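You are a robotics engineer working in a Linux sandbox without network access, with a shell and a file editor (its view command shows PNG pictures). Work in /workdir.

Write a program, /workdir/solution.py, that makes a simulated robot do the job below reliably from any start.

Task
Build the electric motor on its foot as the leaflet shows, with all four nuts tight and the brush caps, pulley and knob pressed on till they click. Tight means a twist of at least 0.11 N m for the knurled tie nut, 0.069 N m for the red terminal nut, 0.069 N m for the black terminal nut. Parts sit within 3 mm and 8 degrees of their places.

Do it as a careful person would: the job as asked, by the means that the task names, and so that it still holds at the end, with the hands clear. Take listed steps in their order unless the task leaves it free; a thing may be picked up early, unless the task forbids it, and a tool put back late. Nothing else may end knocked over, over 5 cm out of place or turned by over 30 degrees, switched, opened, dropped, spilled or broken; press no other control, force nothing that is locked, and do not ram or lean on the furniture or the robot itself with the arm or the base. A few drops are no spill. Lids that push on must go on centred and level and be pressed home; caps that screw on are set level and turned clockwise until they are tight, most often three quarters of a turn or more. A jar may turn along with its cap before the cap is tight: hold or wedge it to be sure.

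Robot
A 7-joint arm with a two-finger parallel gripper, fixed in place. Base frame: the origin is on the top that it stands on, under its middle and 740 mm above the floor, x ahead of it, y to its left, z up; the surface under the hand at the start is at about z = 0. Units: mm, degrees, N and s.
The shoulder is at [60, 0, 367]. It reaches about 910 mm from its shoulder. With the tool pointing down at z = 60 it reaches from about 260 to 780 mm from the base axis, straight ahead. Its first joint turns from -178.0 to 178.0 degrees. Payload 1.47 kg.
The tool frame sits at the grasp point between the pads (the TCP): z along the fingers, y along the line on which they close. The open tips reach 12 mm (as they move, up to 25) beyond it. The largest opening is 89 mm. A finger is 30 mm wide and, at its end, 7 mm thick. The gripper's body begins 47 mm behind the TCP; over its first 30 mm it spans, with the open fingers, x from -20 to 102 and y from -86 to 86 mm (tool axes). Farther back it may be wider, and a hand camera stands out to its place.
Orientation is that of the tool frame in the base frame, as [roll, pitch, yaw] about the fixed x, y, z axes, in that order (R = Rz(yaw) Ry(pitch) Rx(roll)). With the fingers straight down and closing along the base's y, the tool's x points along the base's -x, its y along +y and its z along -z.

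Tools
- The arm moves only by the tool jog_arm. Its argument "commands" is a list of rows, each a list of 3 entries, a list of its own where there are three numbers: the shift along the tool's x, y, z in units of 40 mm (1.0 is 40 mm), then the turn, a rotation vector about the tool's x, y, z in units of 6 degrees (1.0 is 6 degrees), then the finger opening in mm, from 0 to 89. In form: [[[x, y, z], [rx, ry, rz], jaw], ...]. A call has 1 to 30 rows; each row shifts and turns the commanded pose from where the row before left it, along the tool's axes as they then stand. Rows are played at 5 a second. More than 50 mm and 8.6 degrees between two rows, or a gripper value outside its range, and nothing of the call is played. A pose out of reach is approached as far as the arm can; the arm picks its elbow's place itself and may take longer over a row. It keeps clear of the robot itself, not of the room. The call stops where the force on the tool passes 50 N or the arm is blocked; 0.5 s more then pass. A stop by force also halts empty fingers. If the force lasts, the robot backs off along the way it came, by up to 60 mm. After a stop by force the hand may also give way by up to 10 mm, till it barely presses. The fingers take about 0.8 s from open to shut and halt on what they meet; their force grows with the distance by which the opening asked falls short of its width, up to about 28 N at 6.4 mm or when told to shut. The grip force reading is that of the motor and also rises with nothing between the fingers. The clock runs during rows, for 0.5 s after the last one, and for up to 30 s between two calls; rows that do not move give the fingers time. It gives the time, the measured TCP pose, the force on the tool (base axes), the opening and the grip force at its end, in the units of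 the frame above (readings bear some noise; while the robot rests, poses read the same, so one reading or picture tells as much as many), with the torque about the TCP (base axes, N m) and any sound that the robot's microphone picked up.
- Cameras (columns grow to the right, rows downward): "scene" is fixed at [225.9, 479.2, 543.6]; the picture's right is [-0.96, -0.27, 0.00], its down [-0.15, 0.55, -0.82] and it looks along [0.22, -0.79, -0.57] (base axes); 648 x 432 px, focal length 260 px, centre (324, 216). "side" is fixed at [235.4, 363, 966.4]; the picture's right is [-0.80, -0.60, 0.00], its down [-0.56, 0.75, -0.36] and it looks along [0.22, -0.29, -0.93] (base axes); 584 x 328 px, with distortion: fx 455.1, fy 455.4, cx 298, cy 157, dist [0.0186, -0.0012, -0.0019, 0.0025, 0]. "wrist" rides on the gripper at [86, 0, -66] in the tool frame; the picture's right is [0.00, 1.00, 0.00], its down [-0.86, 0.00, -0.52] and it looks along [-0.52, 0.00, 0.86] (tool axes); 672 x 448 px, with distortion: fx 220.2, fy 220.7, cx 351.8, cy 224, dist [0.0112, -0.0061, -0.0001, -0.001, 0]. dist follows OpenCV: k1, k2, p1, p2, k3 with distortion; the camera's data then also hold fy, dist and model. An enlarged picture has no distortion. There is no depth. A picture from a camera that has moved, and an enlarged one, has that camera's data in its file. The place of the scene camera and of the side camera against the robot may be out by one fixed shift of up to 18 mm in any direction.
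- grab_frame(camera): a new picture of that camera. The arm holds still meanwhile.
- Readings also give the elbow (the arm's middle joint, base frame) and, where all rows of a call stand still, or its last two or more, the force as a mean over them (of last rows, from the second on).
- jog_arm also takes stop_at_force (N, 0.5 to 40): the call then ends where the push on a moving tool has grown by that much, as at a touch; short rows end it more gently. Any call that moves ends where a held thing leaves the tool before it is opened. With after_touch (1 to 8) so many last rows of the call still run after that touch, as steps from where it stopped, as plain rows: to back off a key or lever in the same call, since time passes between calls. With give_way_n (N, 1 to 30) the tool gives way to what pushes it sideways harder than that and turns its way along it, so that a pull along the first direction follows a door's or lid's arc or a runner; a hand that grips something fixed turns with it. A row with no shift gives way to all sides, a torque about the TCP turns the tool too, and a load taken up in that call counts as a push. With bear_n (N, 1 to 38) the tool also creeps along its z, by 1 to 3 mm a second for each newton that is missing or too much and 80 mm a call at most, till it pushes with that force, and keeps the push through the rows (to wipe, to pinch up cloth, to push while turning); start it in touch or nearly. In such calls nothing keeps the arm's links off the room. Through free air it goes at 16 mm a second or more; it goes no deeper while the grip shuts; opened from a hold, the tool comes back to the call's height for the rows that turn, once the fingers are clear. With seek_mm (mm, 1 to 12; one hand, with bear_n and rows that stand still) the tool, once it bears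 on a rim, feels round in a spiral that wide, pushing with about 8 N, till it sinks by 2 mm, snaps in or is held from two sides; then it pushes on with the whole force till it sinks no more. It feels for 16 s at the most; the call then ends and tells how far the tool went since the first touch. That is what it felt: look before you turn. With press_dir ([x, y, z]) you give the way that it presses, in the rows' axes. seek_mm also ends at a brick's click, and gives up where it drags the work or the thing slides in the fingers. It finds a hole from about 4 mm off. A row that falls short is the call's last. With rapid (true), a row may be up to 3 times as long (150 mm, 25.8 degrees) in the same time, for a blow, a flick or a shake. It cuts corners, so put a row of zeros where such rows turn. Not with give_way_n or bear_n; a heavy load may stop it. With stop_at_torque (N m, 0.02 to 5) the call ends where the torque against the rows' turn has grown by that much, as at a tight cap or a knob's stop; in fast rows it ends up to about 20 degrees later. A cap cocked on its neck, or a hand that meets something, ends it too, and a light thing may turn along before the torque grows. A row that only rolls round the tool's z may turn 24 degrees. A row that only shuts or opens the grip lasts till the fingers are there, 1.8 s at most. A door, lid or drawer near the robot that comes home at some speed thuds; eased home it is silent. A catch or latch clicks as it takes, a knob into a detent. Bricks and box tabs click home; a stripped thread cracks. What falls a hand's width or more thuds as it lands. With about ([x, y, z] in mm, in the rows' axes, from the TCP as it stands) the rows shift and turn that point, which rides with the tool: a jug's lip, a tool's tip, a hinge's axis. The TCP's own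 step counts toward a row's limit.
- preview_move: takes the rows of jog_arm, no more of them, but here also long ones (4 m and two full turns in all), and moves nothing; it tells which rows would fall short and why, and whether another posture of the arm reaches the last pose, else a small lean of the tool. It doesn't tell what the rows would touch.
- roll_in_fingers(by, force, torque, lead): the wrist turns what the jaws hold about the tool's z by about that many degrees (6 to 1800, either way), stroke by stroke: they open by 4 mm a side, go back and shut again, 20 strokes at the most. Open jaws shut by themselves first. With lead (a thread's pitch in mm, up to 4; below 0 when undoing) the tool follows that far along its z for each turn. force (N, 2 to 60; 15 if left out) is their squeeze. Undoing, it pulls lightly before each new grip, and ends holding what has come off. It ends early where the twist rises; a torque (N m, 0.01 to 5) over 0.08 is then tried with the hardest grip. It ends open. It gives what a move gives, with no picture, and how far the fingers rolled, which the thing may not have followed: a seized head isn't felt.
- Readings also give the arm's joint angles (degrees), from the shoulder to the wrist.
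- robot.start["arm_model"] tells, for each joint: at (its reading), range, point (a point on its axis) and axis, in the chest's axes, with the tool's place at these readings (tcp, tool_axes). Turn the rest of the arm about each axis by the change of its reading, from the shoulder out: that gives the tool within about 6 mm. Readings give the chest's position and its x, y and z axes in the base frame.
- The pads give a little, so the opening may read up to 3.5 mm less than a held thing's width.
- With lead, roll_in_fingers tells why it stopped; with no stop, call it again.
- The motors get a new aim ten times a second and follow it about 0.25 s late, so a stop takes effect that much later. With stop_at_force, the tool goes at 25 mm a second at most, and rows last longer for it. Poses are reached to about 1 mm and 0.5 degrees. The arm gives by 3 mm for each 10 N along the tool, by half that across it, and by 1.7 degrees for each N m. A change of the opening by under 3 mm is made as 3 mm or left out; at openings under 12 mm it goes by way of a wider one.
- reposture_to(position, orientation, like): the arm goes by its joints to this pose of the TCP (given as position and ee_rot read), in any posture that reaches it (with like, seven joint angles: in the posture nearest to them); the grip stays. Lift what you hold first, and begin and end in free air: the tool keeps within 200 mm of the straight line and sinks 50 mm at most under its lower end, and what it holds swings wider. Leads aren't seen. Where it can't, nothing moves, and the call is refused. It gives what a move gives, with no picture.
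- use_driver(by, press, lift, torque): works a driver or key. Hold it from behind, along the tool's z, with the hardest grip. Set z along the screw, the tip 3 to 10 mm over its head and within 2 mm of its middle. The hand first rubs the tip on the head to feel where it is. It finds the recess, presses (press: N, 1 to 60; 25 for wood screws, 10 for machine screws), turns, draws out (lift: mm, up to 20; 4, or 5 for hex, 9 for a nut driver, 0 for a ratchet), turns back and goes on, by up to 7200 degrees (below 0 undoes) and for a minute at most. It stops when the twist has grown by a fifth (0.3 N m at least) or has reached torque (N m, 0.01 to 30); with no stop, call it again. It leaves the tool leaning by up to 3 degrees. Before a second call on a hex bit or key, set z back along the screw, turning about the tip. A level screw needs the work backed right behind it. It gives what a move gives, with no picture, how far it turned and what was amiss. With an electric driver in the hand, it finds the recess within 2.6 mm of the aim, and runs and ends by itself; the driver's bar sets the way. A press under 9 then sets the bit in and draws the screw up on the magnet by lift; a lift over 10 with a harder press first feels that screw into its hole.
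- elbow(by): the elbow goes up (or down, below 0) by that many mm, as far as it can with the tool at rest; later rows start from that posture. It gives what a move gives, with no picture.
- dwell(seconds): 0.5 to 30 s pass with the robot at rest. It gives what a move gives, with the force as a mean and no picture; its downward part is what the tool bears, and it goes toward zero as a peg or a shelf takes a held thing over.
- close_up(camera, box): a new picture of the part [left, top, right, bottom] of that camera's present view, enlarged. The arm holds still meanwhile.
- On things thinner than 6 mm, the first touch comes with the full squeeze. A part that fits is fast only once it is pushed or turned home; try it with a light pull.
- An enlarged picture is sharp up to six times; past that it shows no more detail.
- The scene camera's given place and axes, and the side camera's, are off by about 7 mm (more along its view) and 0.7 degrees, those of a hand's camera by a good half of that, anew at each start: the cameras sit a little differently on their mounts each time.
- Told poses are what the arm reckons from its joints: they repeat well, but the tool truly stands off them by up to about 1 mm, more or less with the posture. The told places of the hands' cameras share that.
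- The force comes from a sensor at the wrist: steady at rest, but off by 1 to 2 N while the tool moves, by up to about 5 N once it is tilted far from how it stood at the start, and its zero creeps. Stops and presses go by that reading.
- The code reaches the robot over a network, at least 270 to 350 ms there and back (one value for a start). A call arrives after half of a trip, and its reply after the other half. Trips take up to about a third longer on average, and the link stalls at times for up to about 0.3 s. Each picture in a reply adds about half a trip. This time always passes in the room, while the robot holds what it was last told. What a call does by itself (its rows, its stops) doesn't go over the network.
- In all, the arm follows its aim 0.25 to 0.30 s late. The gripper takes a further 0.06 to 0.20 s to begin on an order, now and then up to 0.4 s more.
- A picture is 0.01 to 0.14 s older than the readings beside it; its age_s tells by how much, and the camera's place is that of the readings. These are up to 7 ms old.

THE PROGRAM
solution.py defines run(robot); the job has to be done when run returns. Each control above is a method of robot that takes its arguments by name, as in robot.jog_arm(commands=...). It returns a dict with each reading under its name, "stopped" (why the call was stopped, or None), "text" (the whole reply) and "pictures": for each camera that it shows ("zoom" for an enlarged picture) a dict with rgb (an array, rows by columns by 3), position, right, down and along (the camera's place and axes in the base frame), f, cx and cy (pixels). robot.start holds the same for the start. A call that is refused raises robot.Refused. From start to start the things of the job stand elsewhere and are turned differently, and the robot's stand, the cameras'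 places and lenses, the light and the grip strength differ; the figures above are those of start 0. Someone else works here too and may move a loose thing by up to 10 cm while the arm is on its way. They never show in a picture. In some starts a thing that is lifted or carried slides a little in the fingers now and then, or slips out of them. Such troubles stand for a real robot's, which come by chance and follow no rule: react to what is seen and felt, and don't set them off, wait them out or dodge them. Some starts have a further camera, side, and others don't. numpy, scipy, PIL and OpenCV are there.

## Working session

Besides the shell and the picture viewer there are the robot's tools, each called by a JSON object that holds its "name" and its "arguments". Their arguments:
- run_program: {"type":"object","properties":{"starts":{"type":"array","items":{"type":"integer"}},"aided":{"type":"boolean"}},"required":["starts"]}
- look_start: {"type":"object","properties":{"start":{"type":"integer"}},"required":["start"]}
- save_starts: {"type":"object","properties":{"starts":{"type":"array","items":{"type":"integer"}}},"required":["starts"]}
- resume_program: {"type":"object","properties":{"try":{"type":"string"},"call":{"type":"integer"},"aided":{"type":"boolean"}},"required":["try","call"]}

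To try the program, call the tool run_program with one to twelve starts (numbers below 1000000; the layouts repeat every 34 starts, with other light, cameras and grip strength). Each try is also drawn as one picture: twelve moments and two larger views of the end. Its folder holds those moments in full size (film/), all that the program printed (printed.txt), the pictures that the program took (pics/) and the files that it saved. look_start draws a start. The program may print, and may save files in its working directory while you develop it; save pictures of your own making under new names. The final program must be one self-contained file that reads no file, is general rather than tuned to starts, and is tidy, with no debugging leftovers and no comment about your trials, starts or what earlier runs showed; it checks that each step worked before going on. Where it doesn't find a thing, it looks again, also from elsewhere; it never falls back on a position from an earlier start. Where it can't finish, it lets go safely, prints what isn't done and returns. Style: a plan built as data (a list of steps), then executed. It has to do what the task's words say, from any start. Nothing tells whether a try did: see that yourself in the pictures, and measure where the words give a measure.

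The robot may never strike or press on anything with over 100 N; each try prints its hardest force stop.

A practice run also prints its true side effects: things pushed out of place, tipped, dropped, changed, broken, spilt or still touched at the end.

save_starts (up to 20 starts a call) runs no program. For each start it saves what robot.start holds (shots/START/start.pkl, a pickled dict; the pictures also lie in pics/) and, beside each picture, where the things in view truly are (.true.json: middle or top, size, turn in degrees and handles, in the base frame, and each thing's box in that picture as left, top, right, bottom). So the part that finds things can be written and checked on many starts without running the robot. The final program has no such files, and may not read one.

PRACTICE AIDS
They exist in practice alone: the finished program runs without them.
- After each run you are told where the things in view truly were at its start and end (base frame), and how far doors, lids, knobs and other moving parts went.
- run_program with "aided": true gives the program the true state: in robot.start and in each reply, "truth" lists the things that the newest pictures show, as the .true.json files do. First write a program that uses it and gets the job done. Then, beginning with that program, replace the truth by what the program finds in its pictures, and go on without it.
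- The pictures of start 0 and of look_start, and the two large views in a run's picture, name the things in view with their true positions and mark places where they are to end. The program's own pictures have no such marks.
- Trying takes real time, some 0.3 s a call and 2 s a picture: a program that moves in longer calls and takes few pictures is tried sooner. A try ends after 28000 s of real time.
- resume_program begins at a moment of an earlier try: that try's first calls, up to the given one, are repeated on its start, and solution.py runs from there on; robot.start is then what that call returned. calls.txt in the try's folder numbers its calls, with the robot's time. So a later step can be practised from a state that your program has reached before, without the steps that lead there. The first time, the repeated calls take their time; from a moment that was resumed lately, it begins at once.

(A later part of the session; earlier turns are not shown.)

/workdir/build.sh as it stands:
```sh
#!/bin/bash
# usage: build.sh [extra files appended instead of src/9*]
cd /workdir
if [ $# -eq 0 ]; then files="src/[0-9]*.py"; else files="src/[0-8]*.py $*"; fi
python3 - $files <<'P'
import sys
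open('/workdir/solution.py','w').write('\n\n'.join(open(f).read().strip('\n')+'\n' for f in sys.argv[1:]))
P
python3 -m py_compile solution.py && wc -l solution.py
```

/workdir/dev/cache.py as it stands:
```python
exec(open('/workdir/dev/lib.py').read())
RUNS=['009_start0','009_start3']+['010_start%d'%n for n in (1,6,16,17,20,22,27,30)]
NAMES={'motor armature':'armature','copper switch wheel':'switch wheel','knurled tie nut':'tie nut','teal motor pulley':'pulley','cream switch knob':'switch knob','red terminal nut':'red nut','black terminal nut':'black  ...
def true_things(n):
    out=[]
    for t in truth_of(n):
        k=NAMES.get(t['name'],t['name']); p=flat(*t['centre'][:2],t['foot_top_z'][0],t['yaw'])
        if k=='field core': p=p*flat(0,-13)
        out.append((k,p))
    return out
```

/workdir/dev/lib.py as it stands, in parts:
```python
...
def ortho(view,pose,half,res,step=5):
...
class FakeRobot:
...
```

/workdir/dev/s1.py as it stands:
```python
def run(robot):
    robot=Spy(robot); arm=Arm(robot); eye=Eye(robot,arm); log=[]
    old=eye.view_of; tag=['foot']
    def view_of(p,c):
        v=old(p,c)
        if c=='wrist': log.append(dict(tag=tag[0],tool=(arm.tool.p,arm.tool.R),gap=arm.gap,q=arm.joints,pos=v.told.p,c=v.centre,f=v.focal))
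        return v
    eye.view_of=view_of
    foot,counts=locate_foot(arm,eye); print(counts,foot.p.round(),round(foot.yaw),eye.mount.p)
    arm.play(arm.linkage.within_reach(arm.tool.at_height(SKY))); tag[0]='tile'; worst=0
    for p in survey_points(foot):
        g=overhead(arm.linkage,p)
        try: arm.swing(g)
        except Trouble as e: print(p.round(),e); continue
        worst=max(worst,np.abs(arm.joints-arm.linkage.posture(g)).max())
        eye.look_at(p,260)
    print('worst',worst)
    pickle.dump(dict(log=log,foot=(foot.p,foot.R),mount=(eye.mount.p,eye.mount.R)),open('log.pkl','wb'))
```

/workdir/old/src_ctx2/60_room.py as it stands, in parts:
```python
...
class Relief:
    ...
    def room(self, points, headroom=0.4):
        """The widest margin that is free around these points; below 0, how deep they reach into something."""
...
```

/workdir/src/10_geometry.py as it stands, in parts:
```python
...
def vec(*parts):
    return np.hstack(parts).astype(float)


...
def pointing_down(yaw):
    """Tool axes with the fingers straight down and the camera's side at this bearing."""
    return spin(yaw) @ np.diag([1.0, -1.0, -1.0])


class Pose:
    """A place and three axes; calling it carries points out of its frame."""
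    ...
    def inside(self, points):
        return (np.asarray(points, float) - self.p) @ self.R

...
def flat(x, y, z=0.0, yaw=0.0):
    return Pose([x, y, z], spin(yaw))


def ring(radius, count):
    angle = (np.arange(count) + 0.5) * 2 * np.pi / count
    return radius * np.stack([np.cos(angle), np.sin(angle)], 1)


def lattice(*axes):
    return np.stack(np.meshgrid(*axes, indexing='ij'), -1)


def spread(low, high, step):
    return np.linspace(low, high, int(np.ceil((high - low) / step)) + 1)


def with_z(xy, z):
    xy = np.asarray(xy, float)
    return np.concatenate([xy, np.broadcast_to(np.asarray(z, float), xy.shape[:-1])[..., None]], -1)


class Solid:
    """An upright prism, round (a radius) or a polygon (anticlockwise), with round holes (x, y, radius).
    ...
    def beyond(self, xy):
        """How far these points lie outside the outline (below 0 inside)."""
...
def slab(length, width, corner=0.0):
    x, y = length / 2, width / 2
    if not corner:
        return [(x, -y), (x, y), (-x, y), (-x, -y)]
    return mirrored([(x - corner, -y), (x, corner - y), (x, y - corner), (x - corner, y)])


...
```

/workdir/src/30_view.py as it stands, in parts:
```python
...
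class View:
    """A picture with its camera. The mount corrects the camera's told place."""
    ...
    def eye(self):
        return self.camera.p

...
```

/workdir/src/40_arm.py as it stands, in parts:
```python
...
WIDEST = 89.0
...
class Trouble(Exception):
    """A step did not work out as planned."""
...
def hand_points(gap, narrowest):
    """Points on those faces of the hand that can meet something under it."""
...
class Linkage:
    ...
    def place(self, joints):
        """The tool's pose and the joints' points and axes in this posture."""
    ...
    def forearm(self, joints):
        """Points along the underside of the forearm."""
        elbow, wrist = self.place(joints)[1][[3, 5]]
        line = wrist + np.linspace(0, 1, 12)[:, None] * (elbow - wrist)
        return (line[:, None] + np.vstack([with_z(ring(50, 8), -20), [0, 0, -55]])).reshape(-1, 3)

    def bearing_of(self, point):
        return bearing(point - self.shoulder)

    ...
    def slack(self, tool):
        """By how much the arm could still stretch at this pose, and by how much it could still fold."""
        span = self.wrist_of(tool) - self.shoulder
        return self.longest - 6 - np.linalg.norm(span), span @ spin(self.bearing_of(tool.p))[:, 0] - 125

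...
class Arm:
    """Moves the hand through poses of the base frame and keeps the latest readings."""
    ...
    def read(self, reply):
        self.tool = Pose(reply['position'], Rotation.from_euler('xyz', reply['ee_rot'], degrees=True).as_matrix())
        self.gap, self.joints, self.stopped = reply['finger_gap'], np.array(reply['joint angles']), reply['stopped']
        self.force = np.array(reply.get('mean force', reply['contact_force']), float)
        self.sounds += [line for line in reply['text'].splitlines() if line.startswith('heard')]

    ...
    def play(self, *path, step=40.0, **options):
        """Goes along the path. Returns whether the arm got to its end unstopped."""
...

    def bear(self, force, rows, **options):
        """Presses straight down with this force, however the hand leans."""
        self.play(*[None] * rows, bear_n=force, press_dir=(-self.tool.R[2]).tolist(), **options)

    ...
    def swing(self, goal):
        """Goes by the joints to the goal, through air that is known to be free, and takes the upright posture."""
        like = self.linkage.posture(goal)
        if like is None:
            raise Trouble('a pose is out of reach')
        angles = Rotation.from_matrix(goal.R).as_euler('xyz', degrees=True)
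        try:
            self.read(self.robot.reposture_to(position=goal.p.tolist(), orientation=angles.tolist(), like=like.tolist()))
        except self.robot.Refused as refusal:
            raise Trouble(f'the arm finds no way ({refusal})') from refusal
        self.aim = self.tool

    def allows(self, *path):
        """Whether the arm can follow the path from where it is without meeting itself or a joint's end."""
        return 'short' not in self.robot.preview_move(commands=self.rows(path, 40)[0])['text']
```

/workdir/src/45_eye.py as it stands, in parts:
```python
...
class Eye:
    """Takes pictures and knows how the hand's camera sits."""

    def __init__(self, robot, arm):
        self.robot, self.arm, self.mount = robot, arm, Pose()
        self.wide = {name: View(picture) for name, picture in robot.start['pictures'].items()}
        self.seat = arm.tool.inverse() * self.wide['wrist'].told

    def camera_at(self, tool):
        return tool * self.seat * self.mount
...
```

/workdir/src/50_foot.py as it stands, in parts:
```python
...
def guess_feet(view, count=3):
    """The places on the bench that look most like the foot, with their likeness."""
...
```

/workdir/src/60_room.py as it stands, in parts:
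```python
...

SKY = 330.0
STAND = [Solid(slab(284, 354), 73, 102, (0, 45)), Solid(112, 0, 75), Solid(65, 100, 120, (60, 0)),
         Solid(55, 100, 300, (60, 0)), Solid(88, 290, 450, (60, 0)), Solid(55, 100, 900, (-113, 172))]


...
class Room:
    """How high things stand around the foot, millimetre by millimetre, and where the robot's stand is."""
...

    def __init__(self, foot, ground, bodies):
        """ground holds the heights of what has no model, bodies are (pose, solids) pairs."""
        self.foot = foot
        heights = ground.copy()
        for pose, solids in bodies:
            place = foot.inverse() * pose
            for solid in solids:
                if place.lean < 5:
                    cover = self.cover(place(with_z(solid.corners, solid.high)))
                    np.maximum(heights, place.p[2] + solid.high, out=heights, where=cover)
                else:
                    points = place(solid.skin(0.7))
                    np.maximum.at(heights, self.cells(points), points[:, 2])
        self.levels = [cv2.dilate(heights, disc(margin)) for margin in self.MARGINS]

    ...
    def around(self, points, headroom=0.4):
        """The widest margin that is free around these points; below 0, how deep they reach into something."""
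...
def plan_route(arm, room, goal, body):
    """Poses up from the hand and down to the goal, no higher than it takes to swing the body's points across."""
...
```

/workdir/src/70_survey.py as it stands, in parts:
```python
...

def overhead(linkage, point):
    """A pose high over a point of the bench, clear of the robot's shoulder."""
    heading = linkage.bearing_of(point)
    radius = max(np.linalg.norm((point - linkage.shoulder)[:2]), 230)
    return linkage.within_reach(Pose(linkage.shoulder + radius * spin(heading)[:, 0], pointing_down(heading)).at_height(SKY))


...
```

{"name": "run_program", "arguments": {"starts": [0,1]}}

```text
start 0: the program ran to its end; ended at 73 s after 54 calls; force stops 0; side effects: none; picture: runs/023_start0/film.png
truly, at the start (base frame, mm): steel spacer middle [511.0, 187.0, 6.0], turned -116.0 degrees; brass spacer middle [315.0, 92.0, 8.0], turned 31.0 degrees; steel spacer middle [393.0, 292.0, 6.0], turned 119.0 degrees; brass spacer middle [784.0, 182.0, 8.0], turned 110.0 degrees; field core middle [627.0, 214.0, 9.0], turned -136.0 degrees; field coil middle [453.0, 221.0, 22.0], turned -155.0 degrees; motor armature middle [602.0, 372.0, 43.0], turned 165.0 degrees; brush plate middle [425.0, -96.0, 15.0], turned -143.0 degrees; copper switch wheel middle [635.0, 82.0, 6.0], turned 75.0 degrees; knurled tie nut middle [515.0, -57.0, 5.0], turned -95.0 degrees; knurled tie nut middle [343.0, -189.0, 5.0], turned -62.0 degrees; brush cap middle [370.0, -12.0, 8.0], turned 119.0 degrees; brush cap middle [151.0, -48.0, 8.0], turned -77.0 degrees; teal motor pulley middle [356.0, 206.0, 7.0], turned 145.0 degrees; cream switch knob middle [388.0, 243.0, 7.0], turned 17.0 degrees; red terminal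 nut middle [336.0, 53.0, 6.0], turned 26.0 degrees
truly, at the end (base frame, mm): steel spacer middle [511.0, 187.0, 6.0], turned -116.0 degrees; brass spacer middle [315.0, 92.0, 8.0], turned 31.0 degrees; steel spacer middle [393.0, 292.0, 6.0], turned 119.0 degrees; brass spacer middle [784.0, 182.0, 8.0], turned 110.0 degrees; field core middle [627.0, 214.0, 9.0], turned -136.0 degrees; field coil middle [453.0, 221.0, 22.0], turned -155.0 degrees; motor armature middle [602.0, 372.0, 43.0], turned 165.0 degrees; brush plate middle [425.0, -96.0, 15.0], turned -143.0 degrees; carbon brush middle [717.0, 141.0, 16.0], turned -153.0 degrees; carbon brush middle [683.0, 124.0, 16.0], turned -153.0 degrees; copper switch wheel middle [635.0, 82.0, 6.0], turned 75.0 degrees; knurled tie nut middle [515.0, -57.0, 5.0], turned -95.0 degrees; knurled tie nut middle [343.0, -189.0, 5.0], turned -62.0 degrees; brush cap middle [370.0, -12.0, 8.0], turned 119.0 degrees; brush cap middle [151.0, -48.0, 8.0], turned -77.0 degrees; teal motor pulley middle [356.0, 206.0, 7.0], turned 145.0 degrees
[68, 63, 68, 65, 66, 64] [493.  72.   0.] -135 [  0.01   1.97 -11.7 ]
[ 214. -115.    0.] the arm finds no way (it found no way there; nothing moved)
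worst 3.499709208047902

start 1: the program ran to its end; ended at 70 s after 53 calls; force stops 1, the hardest at 54 N; side effects: none; picture: runs/023_start1/film.png
truly, at the start (base frame, mm): steel spacer middle [585.0, -324.0, 6.0], turned -114.0 degrees; brass spacer middle [384.0, -284.0, 8.0], turned 133.0 degrees; steel spacer middle [171.0, -52.0, 6.0], turned -8.0 degrees; brass spacer middle [317.0, -285.0, 8.0], turned 41.0 degrees; field core middle [11.0, -242.0, 9.0], turned -54.0 degrees; field coil middle [232.0, -297.0, 22.0], turned -62.0 degrees; motor armature middle [308.0, -223.0, 43.0], turned -175.0 degrees; brush plate middle [625.0, -123.0, 15.0], turned 2.0 degrees; carbon brush middle [201.0, -122.0, 16.0], turned 22.0 degrees; carbon brush middle [236.0, -107.0, 16.0], turned 22.0 degrees; copper switch wheel middle [460.0, -58.0, 6.0], turned -58.0 degrees; knurled tie nut middle [397.0, -63.0, 5.0], turned 41.0 degrees; knurled tie nut middle [622.0, -288.0, 5.0], turned -18.0 degrees; brush cap middle [709.0, -229.0, 8.0], turned 166.0 degrees; brush cap middle [723.0, -102.0, 8.0], turned 39.0 degrees; teal motor pulley middle [640.0, -6.0, 7.0], turned 95.0 degrees
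truly, at the end (base frame, mm): steel spacer middle [585.0, -324.0, 6.0], turned -114.0 degrees; brass spacer middle [384.0, -284.0, 8.0], turned 133.0 degrees; steel spacer middle [171.0, -52.0, 6.0], turned -8.0 degrees; brass spacer middle [317.0, -285.0, 8.0], turned 41.0 degrees; field core middle [11.0, -242.0, 9.0], turned -54.0 degrees; field coil middle [232.0, -297.0, 22.0], turned -62.0 degrees; motor armature middle [308.0, -223.0, 43.0], turned -175.0 degrees; brush plate middle [625.0, -123.0, 15.0], turned 2.0 degrees; copper switch wheel middle [460.0, -58.0, 6.0], turned -58.0 degrees; knurled tie nut middle [397.0, -63.0, 5.0], turned 41.0 degrees; knurled tie nut middle [622.0, -288.0, 5.0], turned -18.0 degrees; brush cap middle [709.0, -229.0, 8.0], turned 166.0 degrees; brush cap middle [723.0, -102.0, 8.0], turned 39.0 degrees; teal motor pulley middle [640.0, -6.0, 7.0], turned 95.0 degrees; cream switch knob middle [431.0, -266.0, 7.0], turned 37.0 degrees; red terminal nut middle [641.0, -196.0, 6.0], turned -100.0 degrees
[69, 64, 65, 63, 61, 65] [ 450. -153.    0.] 0 [ 5.65 -0.39  4.34]
[ 121. -220.    0.] the arm finds no way (it found no way there; nothing moved)
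[120. -55.   0.] the arm finds no way (it found no way there; nothing moved)
worst 16.80782324942801
```

```bash
cd /workdir && cut -c1-620 runs/023_start1/calls_full.txt | grep -A1 -E "reposture|jog" | grep -v '^--' | sed -e 's/orientation.*like/like/' | python3 -c "
import sys,re
for l in sys.stdin:
    print(re.sub(r'(\d+\.\d)\d+',r'\1',l.strip())[:420])" | tail -42
```

```text
#11 reposture_to {'position': [468.3, -223.6, 166.9], 'like': [-36.7, 23.5, 3.0, 112.5, 12.4, 60.4, 29.8]}
time: 22.0 | position: [468.1, -223.0, 166.7] | ee_rot: [-179.9, 20.1, -71.5] | contact_force: [0.3, -0.4, -0.1] | ft_torque: [0.0, 0.0, 0.0] | finger_gap: 88.9 | gripper_force: 0.0 | joint angles: [-35.7, 23.5, 1.9, 112.7, 13.2, 60.5, 29.5] | elbow: [195.1, -95.0, 615.0]
#13 reposture_to {'position': [433.4, -167.8, 164.0], 'like': [-24.1, 5.3, 0.0, 141.1, -0.0, 33.4, 97.2]}
time: 24.8 | position: [433.3, -167.9, 164.3] | ee_rot: [-179.9, 0.0, -121.5] | contact_force: [0.6, -0.6, -0.1] | ft_torque: [0.0, 0.0, 0.0] | finger_gap: 88.9 | gripper_force: 0.1 | joint angles: [-18.8, 5.4, -5.3, 141.2, 0.9, 33.4, 96.6] | elbow: [133.9, -30.1, 654.0]
#15 jog_arm {'commands': 5}
time: 28.3 | position: [433.9, -167.8, 329.7] | ee_rot: [-179.9, 0.0, -121.4] | contact_force: [0.2, -0.1, -0.4] | ft_torque: [0.0, 0.0, 0.0] | finger_gap: 88.9 | gripper_force: 0.0 | joint angles: [-23.5, -11.4, -0.7, 128.7, -0.2, 62.6, 97.3] | elbow: [53.9, 2.0, 665.0] | joints allow a turn about the tool's z of: [80.0, -280.0]
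#16 reposture_to {'position': [121.4, -385.1, 330.0], 'like': [-80.9, -15.2, 0.0, 132.3, 0.0, 62.9, -0.0]}
time: 31.2 | position: [121.0, -384.8, 329.9] | ee_rot: [-179.7, 0.2, -81.1] | contact_force: [0.1, 0.0, -0.2] | ft_torque: [0.0, 0.0, 0.0] | finger_gap: 88.9 | gripper_force: 0.1 | joint angles: [-78.7, -15.1, -2.3, 132.2, -0.3, 63.1, 0.4] | elbow: [52.9, 25.1, 663.9]
#18 reposture_to {'position': [168.3, 202.7, 330.0], 'like': [61.9, -51.5, 0.0, 156.5, 0.0, 75.0, -0.0]}
time: 35.6 | position: [224.5, 169.5, 340.9] | ee_rot: [-178.2, -0.3, 42.6] | contact_force: [0.6, -0.7, -0.6] | ft_torque: [0.0, 0.1, 0.0] | finger_gap: 88.9 | gripper_force: 0.0 | joint angles: [45.1, -50.5, -0.7, 154.3, 1.2, 75.8, 1.8] | elbow: [-75.1, -137.0, 594.0] | stops so far: 1, the hardest at 54 N | stopped: the force on the tool passed its limit at 54 N (the readings are from after the stop); the commande
#20 reposture_to {'position': [283.7, 110.7, 330.0], 'like': [26.3, -46.4, 0.0, 154.1, 0.0, 72.2, -0.0]}
time: 37.4 | position: [283.8, 110.8, 330.5] | ee_rot: [-179.9, 0.2, 26.5] | contact_force: [0.1, 0.1, -0.1] | ft_torque: [-0.0, 0.0, -0.0] | finger_gap: 88.9 | gripper_force: 0.0 | joint angles: [25.7, -46.2, 0.4, 153.9, 0.5, 72.6, -0.6] | elbow: [-98.0, -75.8, 608.0] | stops so far: 1, the hardest at 54 N
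#22 reposture_to {'position': [284.6, -54.2, 330.0], 'like': [-13.5, -51.2, 0.0, 156.3, 0.0, 74.8, -0.0]}
time: 39.6 | position: [284.3, -54.8, 329.9] | ee_rot: [-179.9, 0.0, -13.6] | contact_force: [0.7, 0.1, -0.7] | ft_torque: [0.0, 0.1, 0.0] | finger_gap: 88.9 | gripper_force: 0.1 | joint angles: [-13.3, -51.4, -0.4, 156.4, -0.2, 74.9, 0.1] | elbow: [-131.1, 45.1, 591.1] | stops so far: 1, the hardest at 54 N
#24 reposture_to {'position': [285.5, -219.2, 330.0], 'like': [-44.1, -31.0, 0.0, 145.0, 0.0, 66.0, -0.0]}
time: 41.8 | position: [285.1, -219.6, 330.1] | ee_rot: [180.0, 0.2, -44.1] | contact_force: [0.1, -0.3, -0.5] | ft_torque: [0.0, 0.0, 0.0] | finger_gap: 88.9 | gripper_force: 0.1 | joint angles: [-44.6, -30.8, 0.3, 144.8, 0.2, 66.2, -0.3] | elbow: [-15.1, 73.9, 645.7] | stops so far: 1, the hardest at 54 N
#26 reposture_to {'position': [286.4, -384.2, 330.0], 'like': [-59.4, -4.4, 0.0, 121.4, -0.0, 62.9, -0.0]}
time: 43.7 | position: [285.7, -384.8, 330.2] | ee_rot: [-179.9, 0.4, -59.3] | contact_force: [0.5, -0.4, -0.3] | ft_torque: [0.0, 0.0, 0.0] | finger_gap: 88.9 | gripper_force: 0.0 | joint angles: [-59.7, -4.2, 0.1, 121.0, 0.1, 63.6, -0.4] | elbow: [75.9, -27.0, 662.8] | stops so far: 1, the hardest at 54 N
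#28 reposture_to {'position': [451.4, -383.3, 330.0], 'like': [-44.3, 14.8, 0.0, 97.7, -0.0, 67.4, -0.0]}
time: 46.4 | position: [450.4, -384.4, 330.7] | ee_rot: [-179.9, -0.1, -44.5] | contact_force: [0.6, -0.2, -0.3] | ft_torque: [0.0, 0.0, 0.0] | finger_gap: 88.9 | gripper_force: 0.1 | joint angles: [-43.7, 14.8, -1.0, 97.7, 0.4, 67.4, -0.3] | elbow: [149.8, -87.1, 637.1] | stops so far: 1, the hardest at 54 N
#30 reposture_to {'position': [450.5, -218.3, 330.0], 'like': [-29.1, -4.1, 0.0, 121.1, -0.0, 63.0, -0.0]}
time: 49.1 | position: [450.2, -217.9, 330.2] | ee_rot: [-179.9, -0.2, -29.5] | contact_force: [0.7, -0.4, 0.3] | ft_torque: [0.0, 0.1, 0.0] | finger_gap: 88.9 | gripper_force: 0.0 | joint angles: [-34.8, -4.4, 5.4, 121.4, 0.6, 62.8, -0.2] | elbow: [87.0, -12.9, 663.1] | stops so far: 1, the hardest at 54 N
#32 reposture_to {'position': [449.6, -53.3, 330.0], 'like': [-7.7, -14.5, 0.0, 131.6, 0.0, 62.8, -0.0]}
time: 51.7 | position: [449.8, -53.6, 329.9] | ee_rot: [179.9, -0.1, -8.1] | contact_force: [0.4, -0.2, -0.3] | ft_torque: [0.0, 0.0, 0.0] | finger_gap: 88.9 | gripper_force: 0.0 | joint angles: [-8.0, -14.6, 0.2, 131.7, 0.0, 62.8, 0.3] | elbow: [37.0, 3.0, 664.2] | stops so far: 1, the hardest at 54 N
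#34 reposture_to {'position': [448.7, 111.6, 330.0], 'like': [16.0, -12.3, 0.0, 129.5, 0.0, 62.7, -0.0]}
time: 53.6 | position: [449.0, 111.6, 329.9] | ee_rot: [179.7, 0.1, 16.1] | contact_force: [-0.1, 0.1, -0.4] | ft_torque: [0.0, -0.0, 0.0] | finger_gap: 88.9 | gripper_force: 0.0 | joint angles: [16.3, -12.3, -0.1, 129.5, -0.3, 62.8, 0.3] | elbow: [49.0, -2.9, 664.2] | stops so far: 1, the hardest at 54 N
#36 reposture_to {'position': [613.7, 112.5, 330.0], 'like': [11.5, 18.2, 0.0, 92.9, -0.0, 68.7, -0.0]}
time: 56.5 | position: [613.4, 112.3, 330.5] | ee_rot: [179.8, 0.0, 11.6] | contact_force: [0.4, -0.5, -0.4] | ft_torque: [0.0, 0.0, 0.0] | finger_gap: 88.9 | gripper_force: 0.1 | joint angles: [13.3, 18.2, -2.1, 93.0, 0.5, 68.8, -0.5] | elbow: [198.0, 30.8, 628.9] | stops so far: 1, the hardest at 54 N
#38 reposture_to {'position': [614.6, -52.4, 330.0], 'like': [-5.3, 16.6, 0.0, 95.2, -0.0, 68.0, -0.0]}
time: 58.4 | position: [613.8, -52.6, 330.8] | ee_rot: [180.0, -0.1, -5.4] | contact_force: [0.0, 0.0, 0.3] | ft_torque: [-0.0, 0.0, 0.0] | finger_gap: 88.9 | gripper_force: 0.1 | joint angles: [-5.0, 16.5, -0.5, 95.4, 0.2, 68.0, -0.2] | elbow: [193.0, -11.9, 632.9] | stops so far: 1, the hardest at 54 N
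#40 reposture_to {'position': [615.5, -217.4, 330.0], 'like': [-21.3, 24.9, 0.0, 83.3, -0.0, 71.7, -0.0]}
time: 60.3 | position: [614.6, -218.3, 330.3] | ee_rot: [180.0, 0.2, -21.4] | contact_force: [0.2, -0.1, -0.7] | ft_torque: [0.0, 0.0, 0.0] | finger_gap: 88.9 | gripper_force: 0.2 | joint angles: [-20.8, 24.9, -0.9, 83.2, 0.4, 72.0, -0.3] | elbow: [220.0, -62.0, 611.0] | stops so far: 1, the hardest at 54 N
#42 reposture_to {'position': [616.4, -382.4, 330.0], 'like': [-34.4, 47.5, -0.0, 46.8, -0.0, 85.5, -0.0]}
time: 62.5 | position: [615.5, -382.5, 330.5] | ee_rot: [-179.9, 0.1, -34.5] | contact_force: [-0.5, 0.4, -0.4] | ft_torque: [-0.0, -0.0, 0.0] | finger_gap: 88.9 | gripper_force: 0.1 | joint angles: [-34.1, 47.5, -1.1, 46.9, 0.9, 85.7, -0.4] | elbow: [267.8, -142.1, 526.0] | stops so far: 1, the hardest at 54 N
#44 reposture_to {'position': [659.4, -317.0, 330.0], 'like': [-27.8, 49.0, -0.0, 44.3, -0.0, 86.6, -0.0]}
time: 64.0 | position: [659.3, -316.6, 330.3] | ee_rot: [-179.9, 0.1, -27.7] | contact_force: [0.5, 0.0, -0.3] | ft_torque: [0.0, 0.0, 0.0] | finger_gap: 88.9 | gripper_force: 0.0 | joint angles: [-28.0, 49.0, 0.4, 44.4, -0.2, 86.7, 0.0] | elbow: [285.8, -120.2, 520.0] | stops so far: 1, the hardest at 54 N
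#46 reposture_to {'position': [708.7, -194.9, 330.0], 'like': [-16.6, 48.6, -0.0, 45.0, -0.0, 86.3, -0.0]}
time: 66.5 | position: [708.7, -196.0, 330.2] | ee_rot: [-179.9, 0.0, -16.9] | contact_force: [0.4, 0.1, 0.2] | ft_torque: [-0.0, 0.0, -0.0] | finger_gap: 88.9 | gripper_force: 0.1 | joint angles: [-18.0, 48.8, 2.7, 44.8, -1.9, 86.4, 0.8] | elbow: [303.0, -76.0, 521.0] | stops so far: 1, the hardest at 54 N
#48 reposture_to {'position': [734.7, -48.3, 330.0], 'like': [-4.0, 48.2, -0.0, 45.7, -0.0, 86.0, -0.0]}
time: 68.1 | position: [734.7, -48.9, 329.6] | ee_rot: [179.8, 0.0, -4.0] | contact_force: [-0.2, 0.0, -0.2] | ft_torque: [0.0, -0.0, 0.0] | finger_gap: 88.9 | gripper_force: 0.0 | joint angles: [-4.2, 48.2, 0.5, 45.9, -0.6, 86.0, 0.1] | elbow: [313.1, -17.9, 523.1] | stops so far: 1, the hardest at 54 N
#50 reposture_to {'position': [728.3, 105.5, 330.0], 'like': [9.0, 48.3, -0.0, 45.5, -0.0, 86.1, -0.0]}
time: 69.8 | position: [727.8, 105.3, 329.8] | ee_rot: [-179.9, 0.0, 9.1] | contact_force: [0.6, -0.2, 0.0] | ft_torque: [0.0, 0.1, 0.0] | finger_gap: 88.9 | gripper_force: 0.0 | joint angles: [7.3, 48.0, 3.7, 46.1, -2.7, 85.9, 0.9] | elbow: [310.2, 34.8, 524.0] | stops so far: 1, the hardest at 54 N
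```

View /workdir/runs/023_start1/film.png

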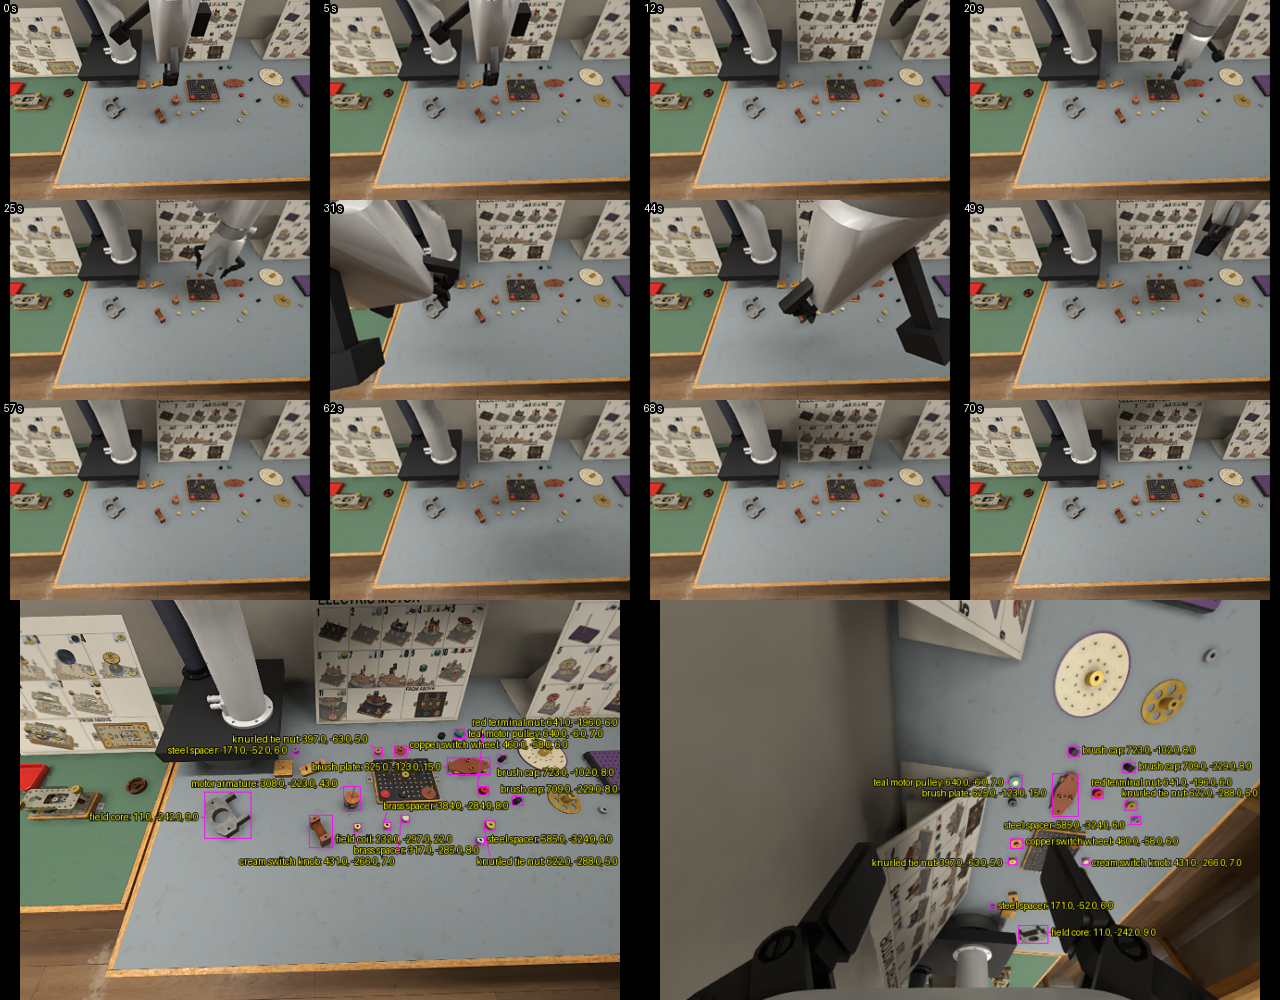

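```bash
cd /workdir && cat > dev/w1.py <<'E'
exec(open('/workdir/dev/cache.py').read())
feet={}; ims=[]
for n in range(34):
    s=FakeRobot(n).start; V={k:View(p) for k,p in s['pictures'].items()}
    g=max([(l,k,p) for k,v in V.items() for l,p in guess_feet(v,1)],key=lambda g:g[0]); f=g[2]; feet[n]=(f.p,f.R)
    P=f.inside(np.array([p.p for k,p in true_things(n)]))
    print(n,'%.2f'%g[0],f.p[:2],round(f.yaw),'shoulder in foot',f.inside([60,0,0])[:2].round(),'x',P[:,0].min().round(),P[:,0].max().round(),'y',P[:,1].min().round(),P[:,1].max().round(), 'start',f.inside(s['position']).round())
    if n<24:
        im=ortho(V['scene'],f*flat(0,150),(600,500),2.5,100); cv2.putText(im,str(n),(5,40),0,1,(0,255,0),2); ims.append(im)
pickle.dump(feet,open('dev/feet.pkl','wb'))
cv2.imwrite('v/a.jpg',np.vstack([np.hstack(ims[i:i+4]) for i in range(0,12,4)]))
E
python3 dev/w1.py
```

```text
0 0.86 [495.  81.] -136 shoulder in foot [ 369. -244.] x -279.0 337.0 y -223.0 128.0 start [197. 125. 338.]
1 0.78 [ 435. -153.] 0 shoulder in foot [-375.  153.] x -435.0 288.0 y -171.0 147.0 start [-179. -121.  302.]
2 0.74 [ 558. -132.] -48 shoulder in foot [-431. -282.] x -337.0 265.0 y -272.0 154.0 start [-316.   33.  377.]
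3 0.71 [297. 408.] -88 shoulder in foot [ 399. -251.] x -304.0 283.0 y -227.0 170.0 start [-111. -180.  318.]
4 0.85 [453. 306.] 0 shoulder in foot [-393. -306.] x -434.0 269.0 y -251.0 100.0 start [-355.   44.  334.]
5 0.83 [504.  81.] -136 shoulder in foot [ 376. -250.] x -325.0 306.0 y -206.0 122.0 start [105.  -1. 366.]
6 0.78 [501. 300.] 0 shoulder in foot [-441. -300.] x -396.0 273.0 y -237.0 179.0 start [-137. -156.  360.]
7 0.85 [435. 243.] 0 shoulder in foot [-375. -243.] x -276.0 285.0 y -274.0 167.0 start [-156.  151.  338.]
8 0.80 [495. 246.] 0 shoulder in foot [-435. -246.] x -356.0 286.0 y -217.0 236.0 start [-101. -107.  378.]
9 0.67 [507. 240.] 0 shoulder in foot [-447. -240.] x -220.0 189.0 y -232.0 175.0 start [-355.  126.  364.]
10 0.81 [492.  66.] -136 shoulder in foot [ 357. -253.] x -241.0 267.0 y -249.0 114.0 start [  61. -110.  346.]
11 0.79 [501. 312.] 0 shoulder in foot [-441. -312.] x -281.0 194.0 y -265.0 151.0 start [-400.   77.  290.]
12 0.83 [ 498. -135.] -48 shoulder in foot [-393. -235.] x -331.0 264.0 y -262.0 137.0 start [-299.  185.  306.]
13 0.78 [402. 249.] 0 shoulder in foot [-342. -249.] x -303.0 163.0 y -267.0 222.0 start [-98.  91. 276.]
14 0.87 [441. 291.] 0 shoulder in foot [-381. -291.] x -389.0 255.0 y -245.0 174.0 start [-366.  168.  376.]
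15 0.76 [489. 306.] 0 shoulder in foot [-429. -306.] x -401.0 175.0 y -208.0 112.0 start [-64. -12. 334.]
16 0.74 [492. 150.] -136 shoulder in foot [ 415. -192.] x -314.0 277.0 y -254.0 190.0 start [186. 141. 328.]
17 0.82 [495. 126.] -136 shoulder in foot [ 400. -212.] x -327.0 298.0 y -243.0 134.0 start [ -1. -73. 280.]
18 0.76 [504. 294.] 0 shoulder in foot [-444. -294.] x -368.0 270.0 y -226.0 186.0 start [-40. -29. 302.]
19 0.76 [495. 288.] 0 shoulder in foot [-435. -288.] x -383.0 291.0 y -117.0 147.0 start [-406.  117.  336.]
20 0.83 [405. 297.] 0 shoulder in foot [-345. -297.] x -402.0 246.0 y -247.0 178.0 start [  49. -208.  290.]
21 0.77 [447. 300.] 0 shoulder in foot [-387. -300.] x -163.0 241.0 y -248.0 140.0 start [ 20. -42. 303.]
22 0.75 [465. 303.] 0 shoulder in foot [-405. -303.] x -239.0 275.0 y -240.0 159.0 start [-377.  212.  286.]
23 0.83 [399. 249.] 0 shoulder in foot [-339. -249.] x -334.0 272.0 y -230.0 167.0 start [ -66. -120.  279.]
24 0.67 [441. 312.] 0 shoulder in foot [-381. -312.] x -226.0 237.0 y -224.0 156.0 start [-49. -69. 372.]
25 0.64 [483. 150.] -136 shoulder in foot [ 408. -186.] x -271.0 266.0 y -186.0 229.0 start [ -39. -314.  322.]
26 0.81 [492.  78.] -136 shoulder in foot [ 365. -244.] x -373.0 279.0 y -149.0 158.0 start [-121. -211.  357.]
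27 0.77 [ 312. -459.] -88 shoulder in foot [-468. -236.] x -293.0 307.0 y -242.0 133.0 start [ -53. -366.  346.]
28 0.76 [297. 303.] -88 shoulder in foot [ 295. -247.] x -395.0 275.0 y -198.0 140.0 start [ -67. -127.  335.]
29 0.73 [ 444. -240.] 176 shoulder in foot [ 400. -213.] x -327.0 317.0 y -223.0 177.0 start [   3. -284.  341.]
30 0.80 [495. 291.] 0 shoulder in foot [-435. -291.] x -305.0 293.0 y -232.0 150.0 start [ -62. -288.  339.]
31 0.78 [495.  78.] -136 shoulder in foot [ 367. -246.] x -382.0 296.0 y -192.0 135.0 start [  4. -66. 327.]
32 0.75 [ 231. -450.] -88 shoulder in foot [-456. -155.] x -376.0 238.0 y -196.0 135.0 start [-63.  31. 339.]
33 0.75 [390. 198.] 0 shoulder in foot [-330. -198.] x -341.0 280.0 y -222.0 218.0 start [ 23.  11. 324.]
```

View /workdir/v/a.jpg

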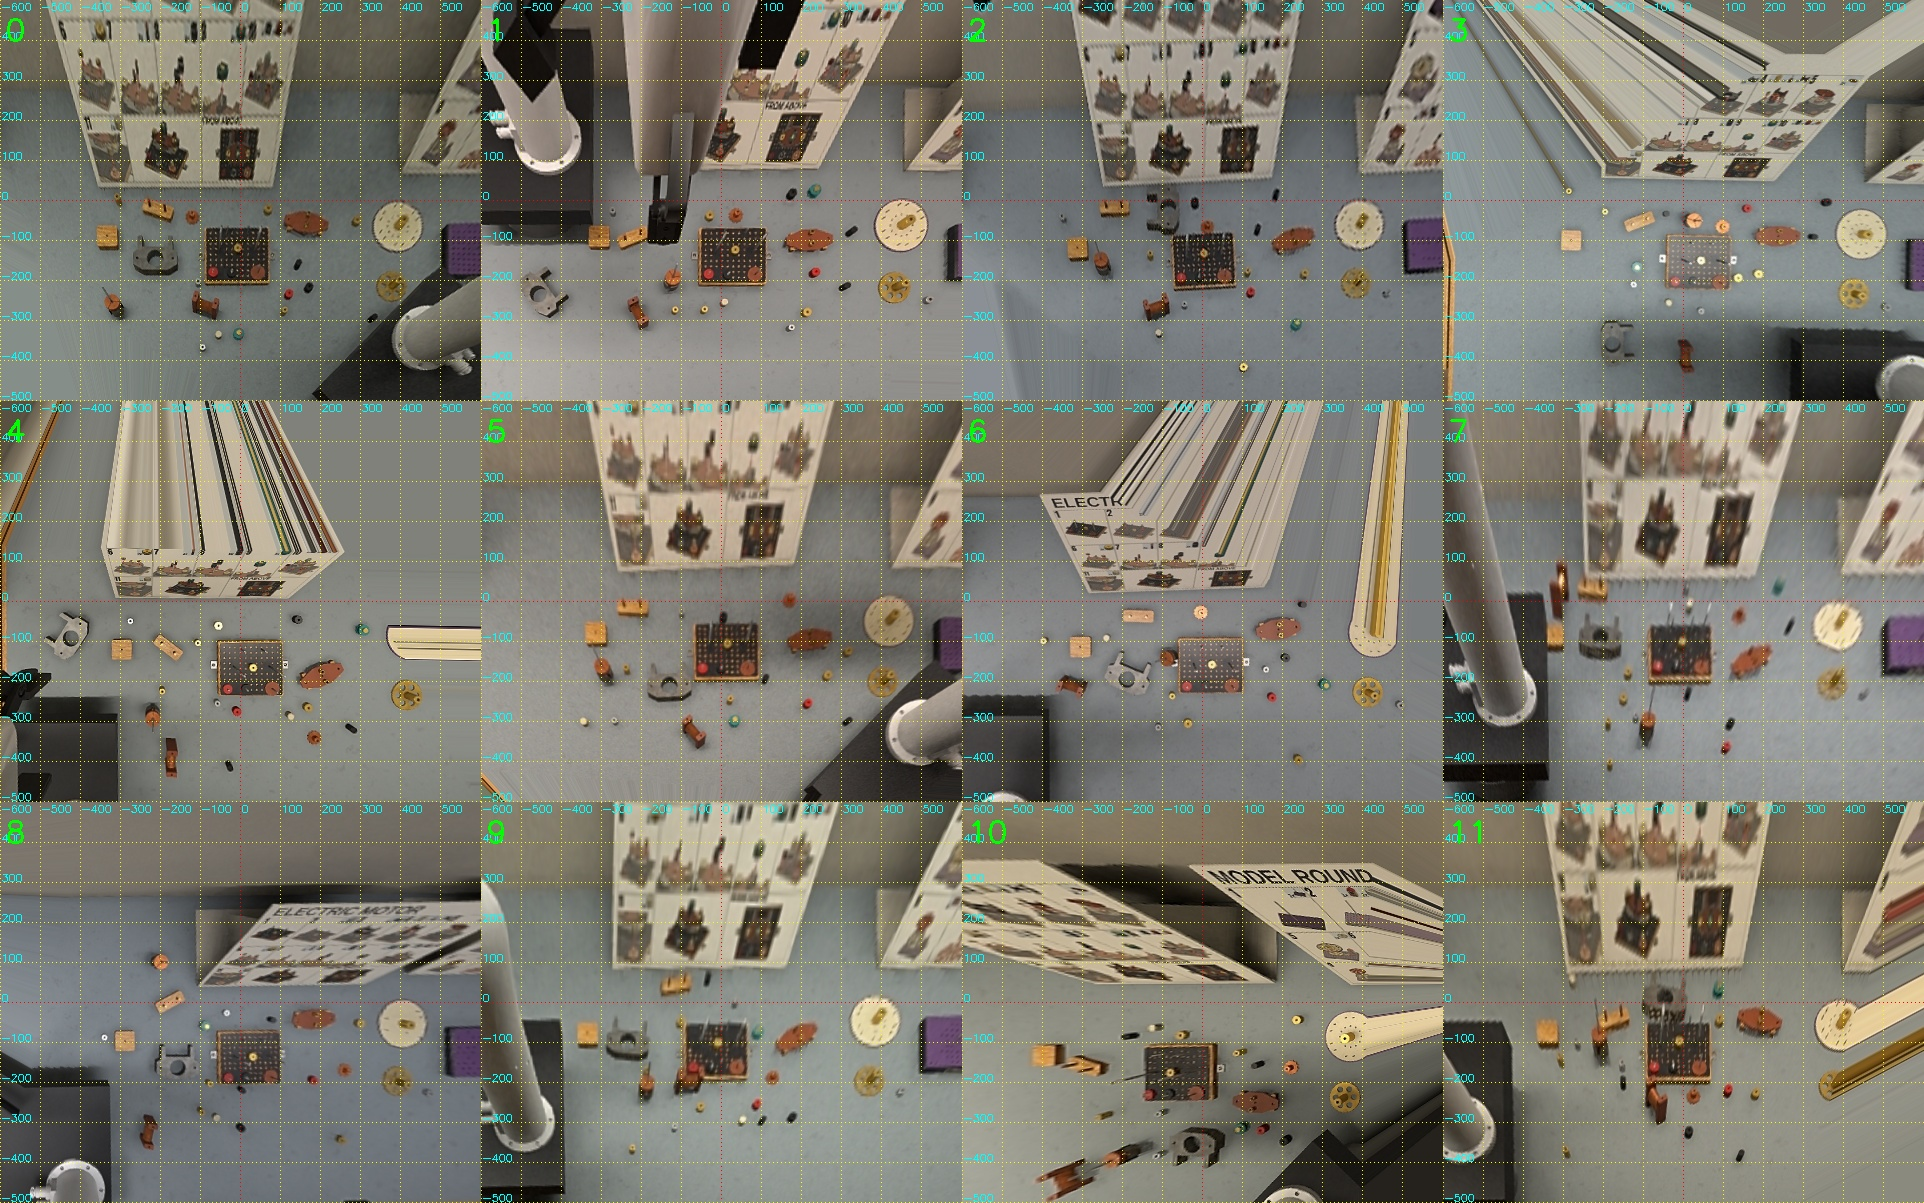

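```bash
cd /workdir && python3 - <<'E'
import re
p='src/60_room.py'; s=open(p).read()
s=s.replace('''SKY = 330.0
STAND = [Solid(slab(284, 354), 73, 102, (0, 45)), Solid(112, 0, 75), Solid(65, 100, 120, (60, 0)),
         Solid(55, 100, 300, (60, 0)), Solid(88, 290, 450, (60, 0)), Solid(55, 100, 900, (-113, 172))]
''','''SKY, LEAFLET_TOP, WALL = 330.0, 275.0, 400
STAND = [Solid(slab(284, 354), 73, 102, (0, 45)), Solid(112, 0, 75), Solid(65, 100, 120, (60, 0)),
         Solid(55, 100, 300, (60, 0)), Solid(88, 290, 450, (60, 0)),
         Solid(55, 100, 120, (-113, 172)), Solid(38, 100, 900, (-113, 172))]
''')
s=s.replace('''    def __init__(self, foot, ground, bodies):
        """ground holds the heights of what has no model, bodies are (pose, solids) pairs."""
        self.foot = foot
        heights = ground.copy()
''','''    def __init__(self, foot, ground=LEAFLET_TOP, bodies=()):
        """ground holds the heights of what has no model, bodies are (pose, solids) pairs."""
        self.foot = foot
        heights = np.zeros(self.SIZE, np.float32) + ground
        heights[:, WALL - self.CORNER[1]:] = 2000
''')
s+='''

def travel(arm, room, goal, body):
    up, down = plan_route(arm, room, goal, body)
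    arm.go(*up[2::2], up[-1])
    arm.swing(down[0])
    arm.go(*down[2::2], goal, None)
'''
open(p,'w').write(s)
p='src/40_arm.py'; s=open(p).read()
s=s.replace('''        """Points along the underside of the forearm."""
        elbow, wrist = self.place(joints)[1][[3, 5]]
        line = wrist + np.linspace(0, 1, 12)[:, None] * (elbow - wrist)
        return (line[:, None] + np.vstack([with_z(ring(50, 8), -20), [0, 0, -55]])).reshape(-1, 3)
''','''        """Points around the forearm's sides and underside."""
        elbow, wrist = self.place(joints)[1][[3, 5]]
        line = wrist + np.linspace(0, 1, 12)[:, None] * (elbow - wrist)
        return (line[:, None] + np.vstack([with_z(ring(50, 8), -20), [0, 0, -55]])).reshape(-1, 3)
''')
s=s.replace('''    def bear(self, force''','''    def go(self, *path, step=40.0):
        """Goes along a path through free air."""
        if not self.play(*path, step=step):
            raise Trouble('the arm was held up on its way')

    def bear(self, force''')
s=s.replace('''        self.aim = self.tool

    def allows''','''        self.aim = self.tool
        if self.stopped:
            raise Trouble('the arm was held up on its way')

    def allows''')
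open(p,'w').write(s)
p='src/70_survey.py'; s=open(p).read()
s=s[:s.index('def overhead')]+'''def overhead(linkage, room, point):
    """The pose nearest to high over a point of the bench that leaves the arm at ease."""
    shifts = lattice(*[np.arange(-320, 321, 40)] * 2).reshape(-1, 2)
    for shift in sorted(shifts, key=np.linalg.norm):
        spot = vec(point[:2] + shift, SKY)
        tool = Pose(spot, pointing_down(linkage.bearing_of(spot)))
        stretch, fold = linkage.slack(tool)
        if stretch > 4 and fold > 160 and room.around(tool(hand_points(WIDEST, WIDEST))) >= room.MARGINS[0]:
            return tool
    raise Trouble('a part of the bench is out of sight')


def survey_points(foot):
    rows = lattice(spread(-380, 300, 170), spread(-220, 200, 140))
    rows[1::2] = rows[1::2, ::-1].copy()
    points = foot(with_z(rows.reshape(-1, 2), 0))
    return points[STAND[0].beyond(points[:, :2]) > -50]
'''
open(p,'w').write(s)
p='dev/s1.py'; s=open(p).read()
s=s.replace('''        g=overhead(arm.linkage,p)
        try: arm.swing(g)
''','''        try: g=overhead(arm.linkage,room,p); travel(arm,room,g,hand_points(WIDEST,WIDEST))
''').replace("worst=0","worst=0; room=Room(foot)").replace("; print(counts,foot.p.round(),round(foot.yaw),eye.mount.p)","; print(counts)")
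open(p,'w').write(s)
E
cat > dev/w2.py <<'E'
exec(open('/workdir/dev/cache.py').read())
import time
feet=pickle.load(open('dev/feet.pkl','rb'))
for n in range(34):
    r=FakeRobot(n); arm=Arm(r); foot=Pose(*feet[n]); room=Room(foot); out=[]; t=time.time()
    arm.aim=overhead(arm.linkage,room,foot.p)
    for p in survey_points(foot):
        try:
            g=overhead(arm.linkage,room,p); up,down=plan_route(arm,room,g,hand_points(WIDEST,WIDEST)); arm.aim=g; out.append('%d%s'%(np.linalg.norm((g.p-p)[:2]),'^' if len(up)>1 else ''))
        except Trouble as e: out.append(str(e)[:12])
    print(n,' '.join(out),'%.1f'%(time.time()-t))
E
python3 dev/w2.py
```

```text
0 89 89 144 200 80 0 0 0 0 0 0 0 0 0 80 126 291 200 56 0 0.4
1 0 144 280 200 178 89 0 0 0 40 40 0 0 0 0 113 40 40 0 0.4
2 282 164 40 0 0 0 80 144 0 0 0 0 80 0 0 0 56 89 144 203 0.3
3 120 126 164 233 89 40 0 0 0 0 0 0 0 0 56 113 169 40 0 0.4
4 160 0 0 0 0 89 164 0 0 0 0 56 0 0 0 40 56 113 200 0.3
5 89 113 144 203 80 0 0 0 0 0 0 0 0 0 80 126 282 178 56 0 0.4
6 268 144 0 0 0 0 56 126 0 0 0 0 89 0 0 0 80 113 164 226 0.3
7 80 0 0 40 144 200 40 0 0 0 0 0 0 0 0 40 80 144 0.3
8 304 200 80 0 0 0 89 144 0 0 0 0 56 0 0 0 80 80 126 200 0.3
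9 291 200 80 0 0 0 89 126 0 0 0 0 56 0 0 0 80 89 126 200 0.4
10 89 89 126 200 80 0 0 0 0 0 0 0 0 0 80 144 304 200 56 0 0.4
11 256 126 0 0 0 0 56 120 0 0 0 0 113 40 0 0 80 113 164 226 0.3
12 215 89 0 0 40 126 200 40 0 0 0 40 0 0 0 40 40 89 160 0.3
13 80 0 0 40 164 233 80 40 0 0 0 0 0 0 0 0 40 113 0.3
14 160 40 0 0 0 113 178 40 0 0 0 56 0 0 0 40 40 89 169 0.3
15 268 144 0 0 0 0 56 126 0 0 0 0 89 0 0 0 80 89 144 215 0.4
16 144 144 164 215 80 0 0 0 0 0 0 0 0 0 80 89 252 203 89 0 0.4
17 113 126 164 203 80 0 0 0 0 0 0 0 0 0 80 113 268 200 80 0 0.4
18 268 144 40 0 0 0 56 120 0 0 0 0 89 0 0 0 80 113 164 226 0.4
19 282 160 40 0 0 0 56 126 0 0 0 0 89 0 0 0 80 89 144 215 0.3
20 160 40 0 0 0 113 215 56 0 0 0 40 0 0 0 0 40 80 144 0.3
21 160 40 0 0 0 89 178 40 0 0 0 56 0 0 0 40 56 113 178 0.3
22 160 0 0 0 0 89 160 0 0 0 0 56 0 0 0 40 80 126 200 0.3
23 80 0 0 40 164 233 80 40 0 0 0 0 0 0 0 0 40 113 0.3
24 144 0 0 0 0 89 178 40 0 0 0 56 0 0 0 40 56 113 178 0.3
25 113 126 164 203 80 0 0 0 0 0 0 0 0 0 80 89 252 233 113 0 0.4
26 89 89 126 200 80 0 0 0 0 0 0 0 0 0 80 144 304 200 56 0 0.3
27 280 200 80 0 0 0 80 120 0 0 0 0 80 0 0 0 120 120 160 215 0.3
28 0 40 80 144 0 0 0 0 40 0 0 0 0 40 144 200 80 0 0.3
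29 120 120 164 215 80 0 0 0 0 0 0 0 0 0 80 113 280 200 80 0 0.3
30 282 160 40 0 0 0 56 126 0 0 0 0 89 0 0 0 80 89 144 215 0.3
31 89 89 144 200 80 0 0 0 0 0 0 0 0 0 80 144 291 200 56 0 0.3
32 256 144 0 0 56 113 120 0 0 0 0 40 0 0 0 80 89 120 164 0.3
33 113 0 0 89 200 243 80 56 0 0 0 0 0 0 0 0 40 80 0.4
```

```bash
cd /workdir && ./build.sh dev/common.py dev/s1.py
```

```text
998 solution.py
```

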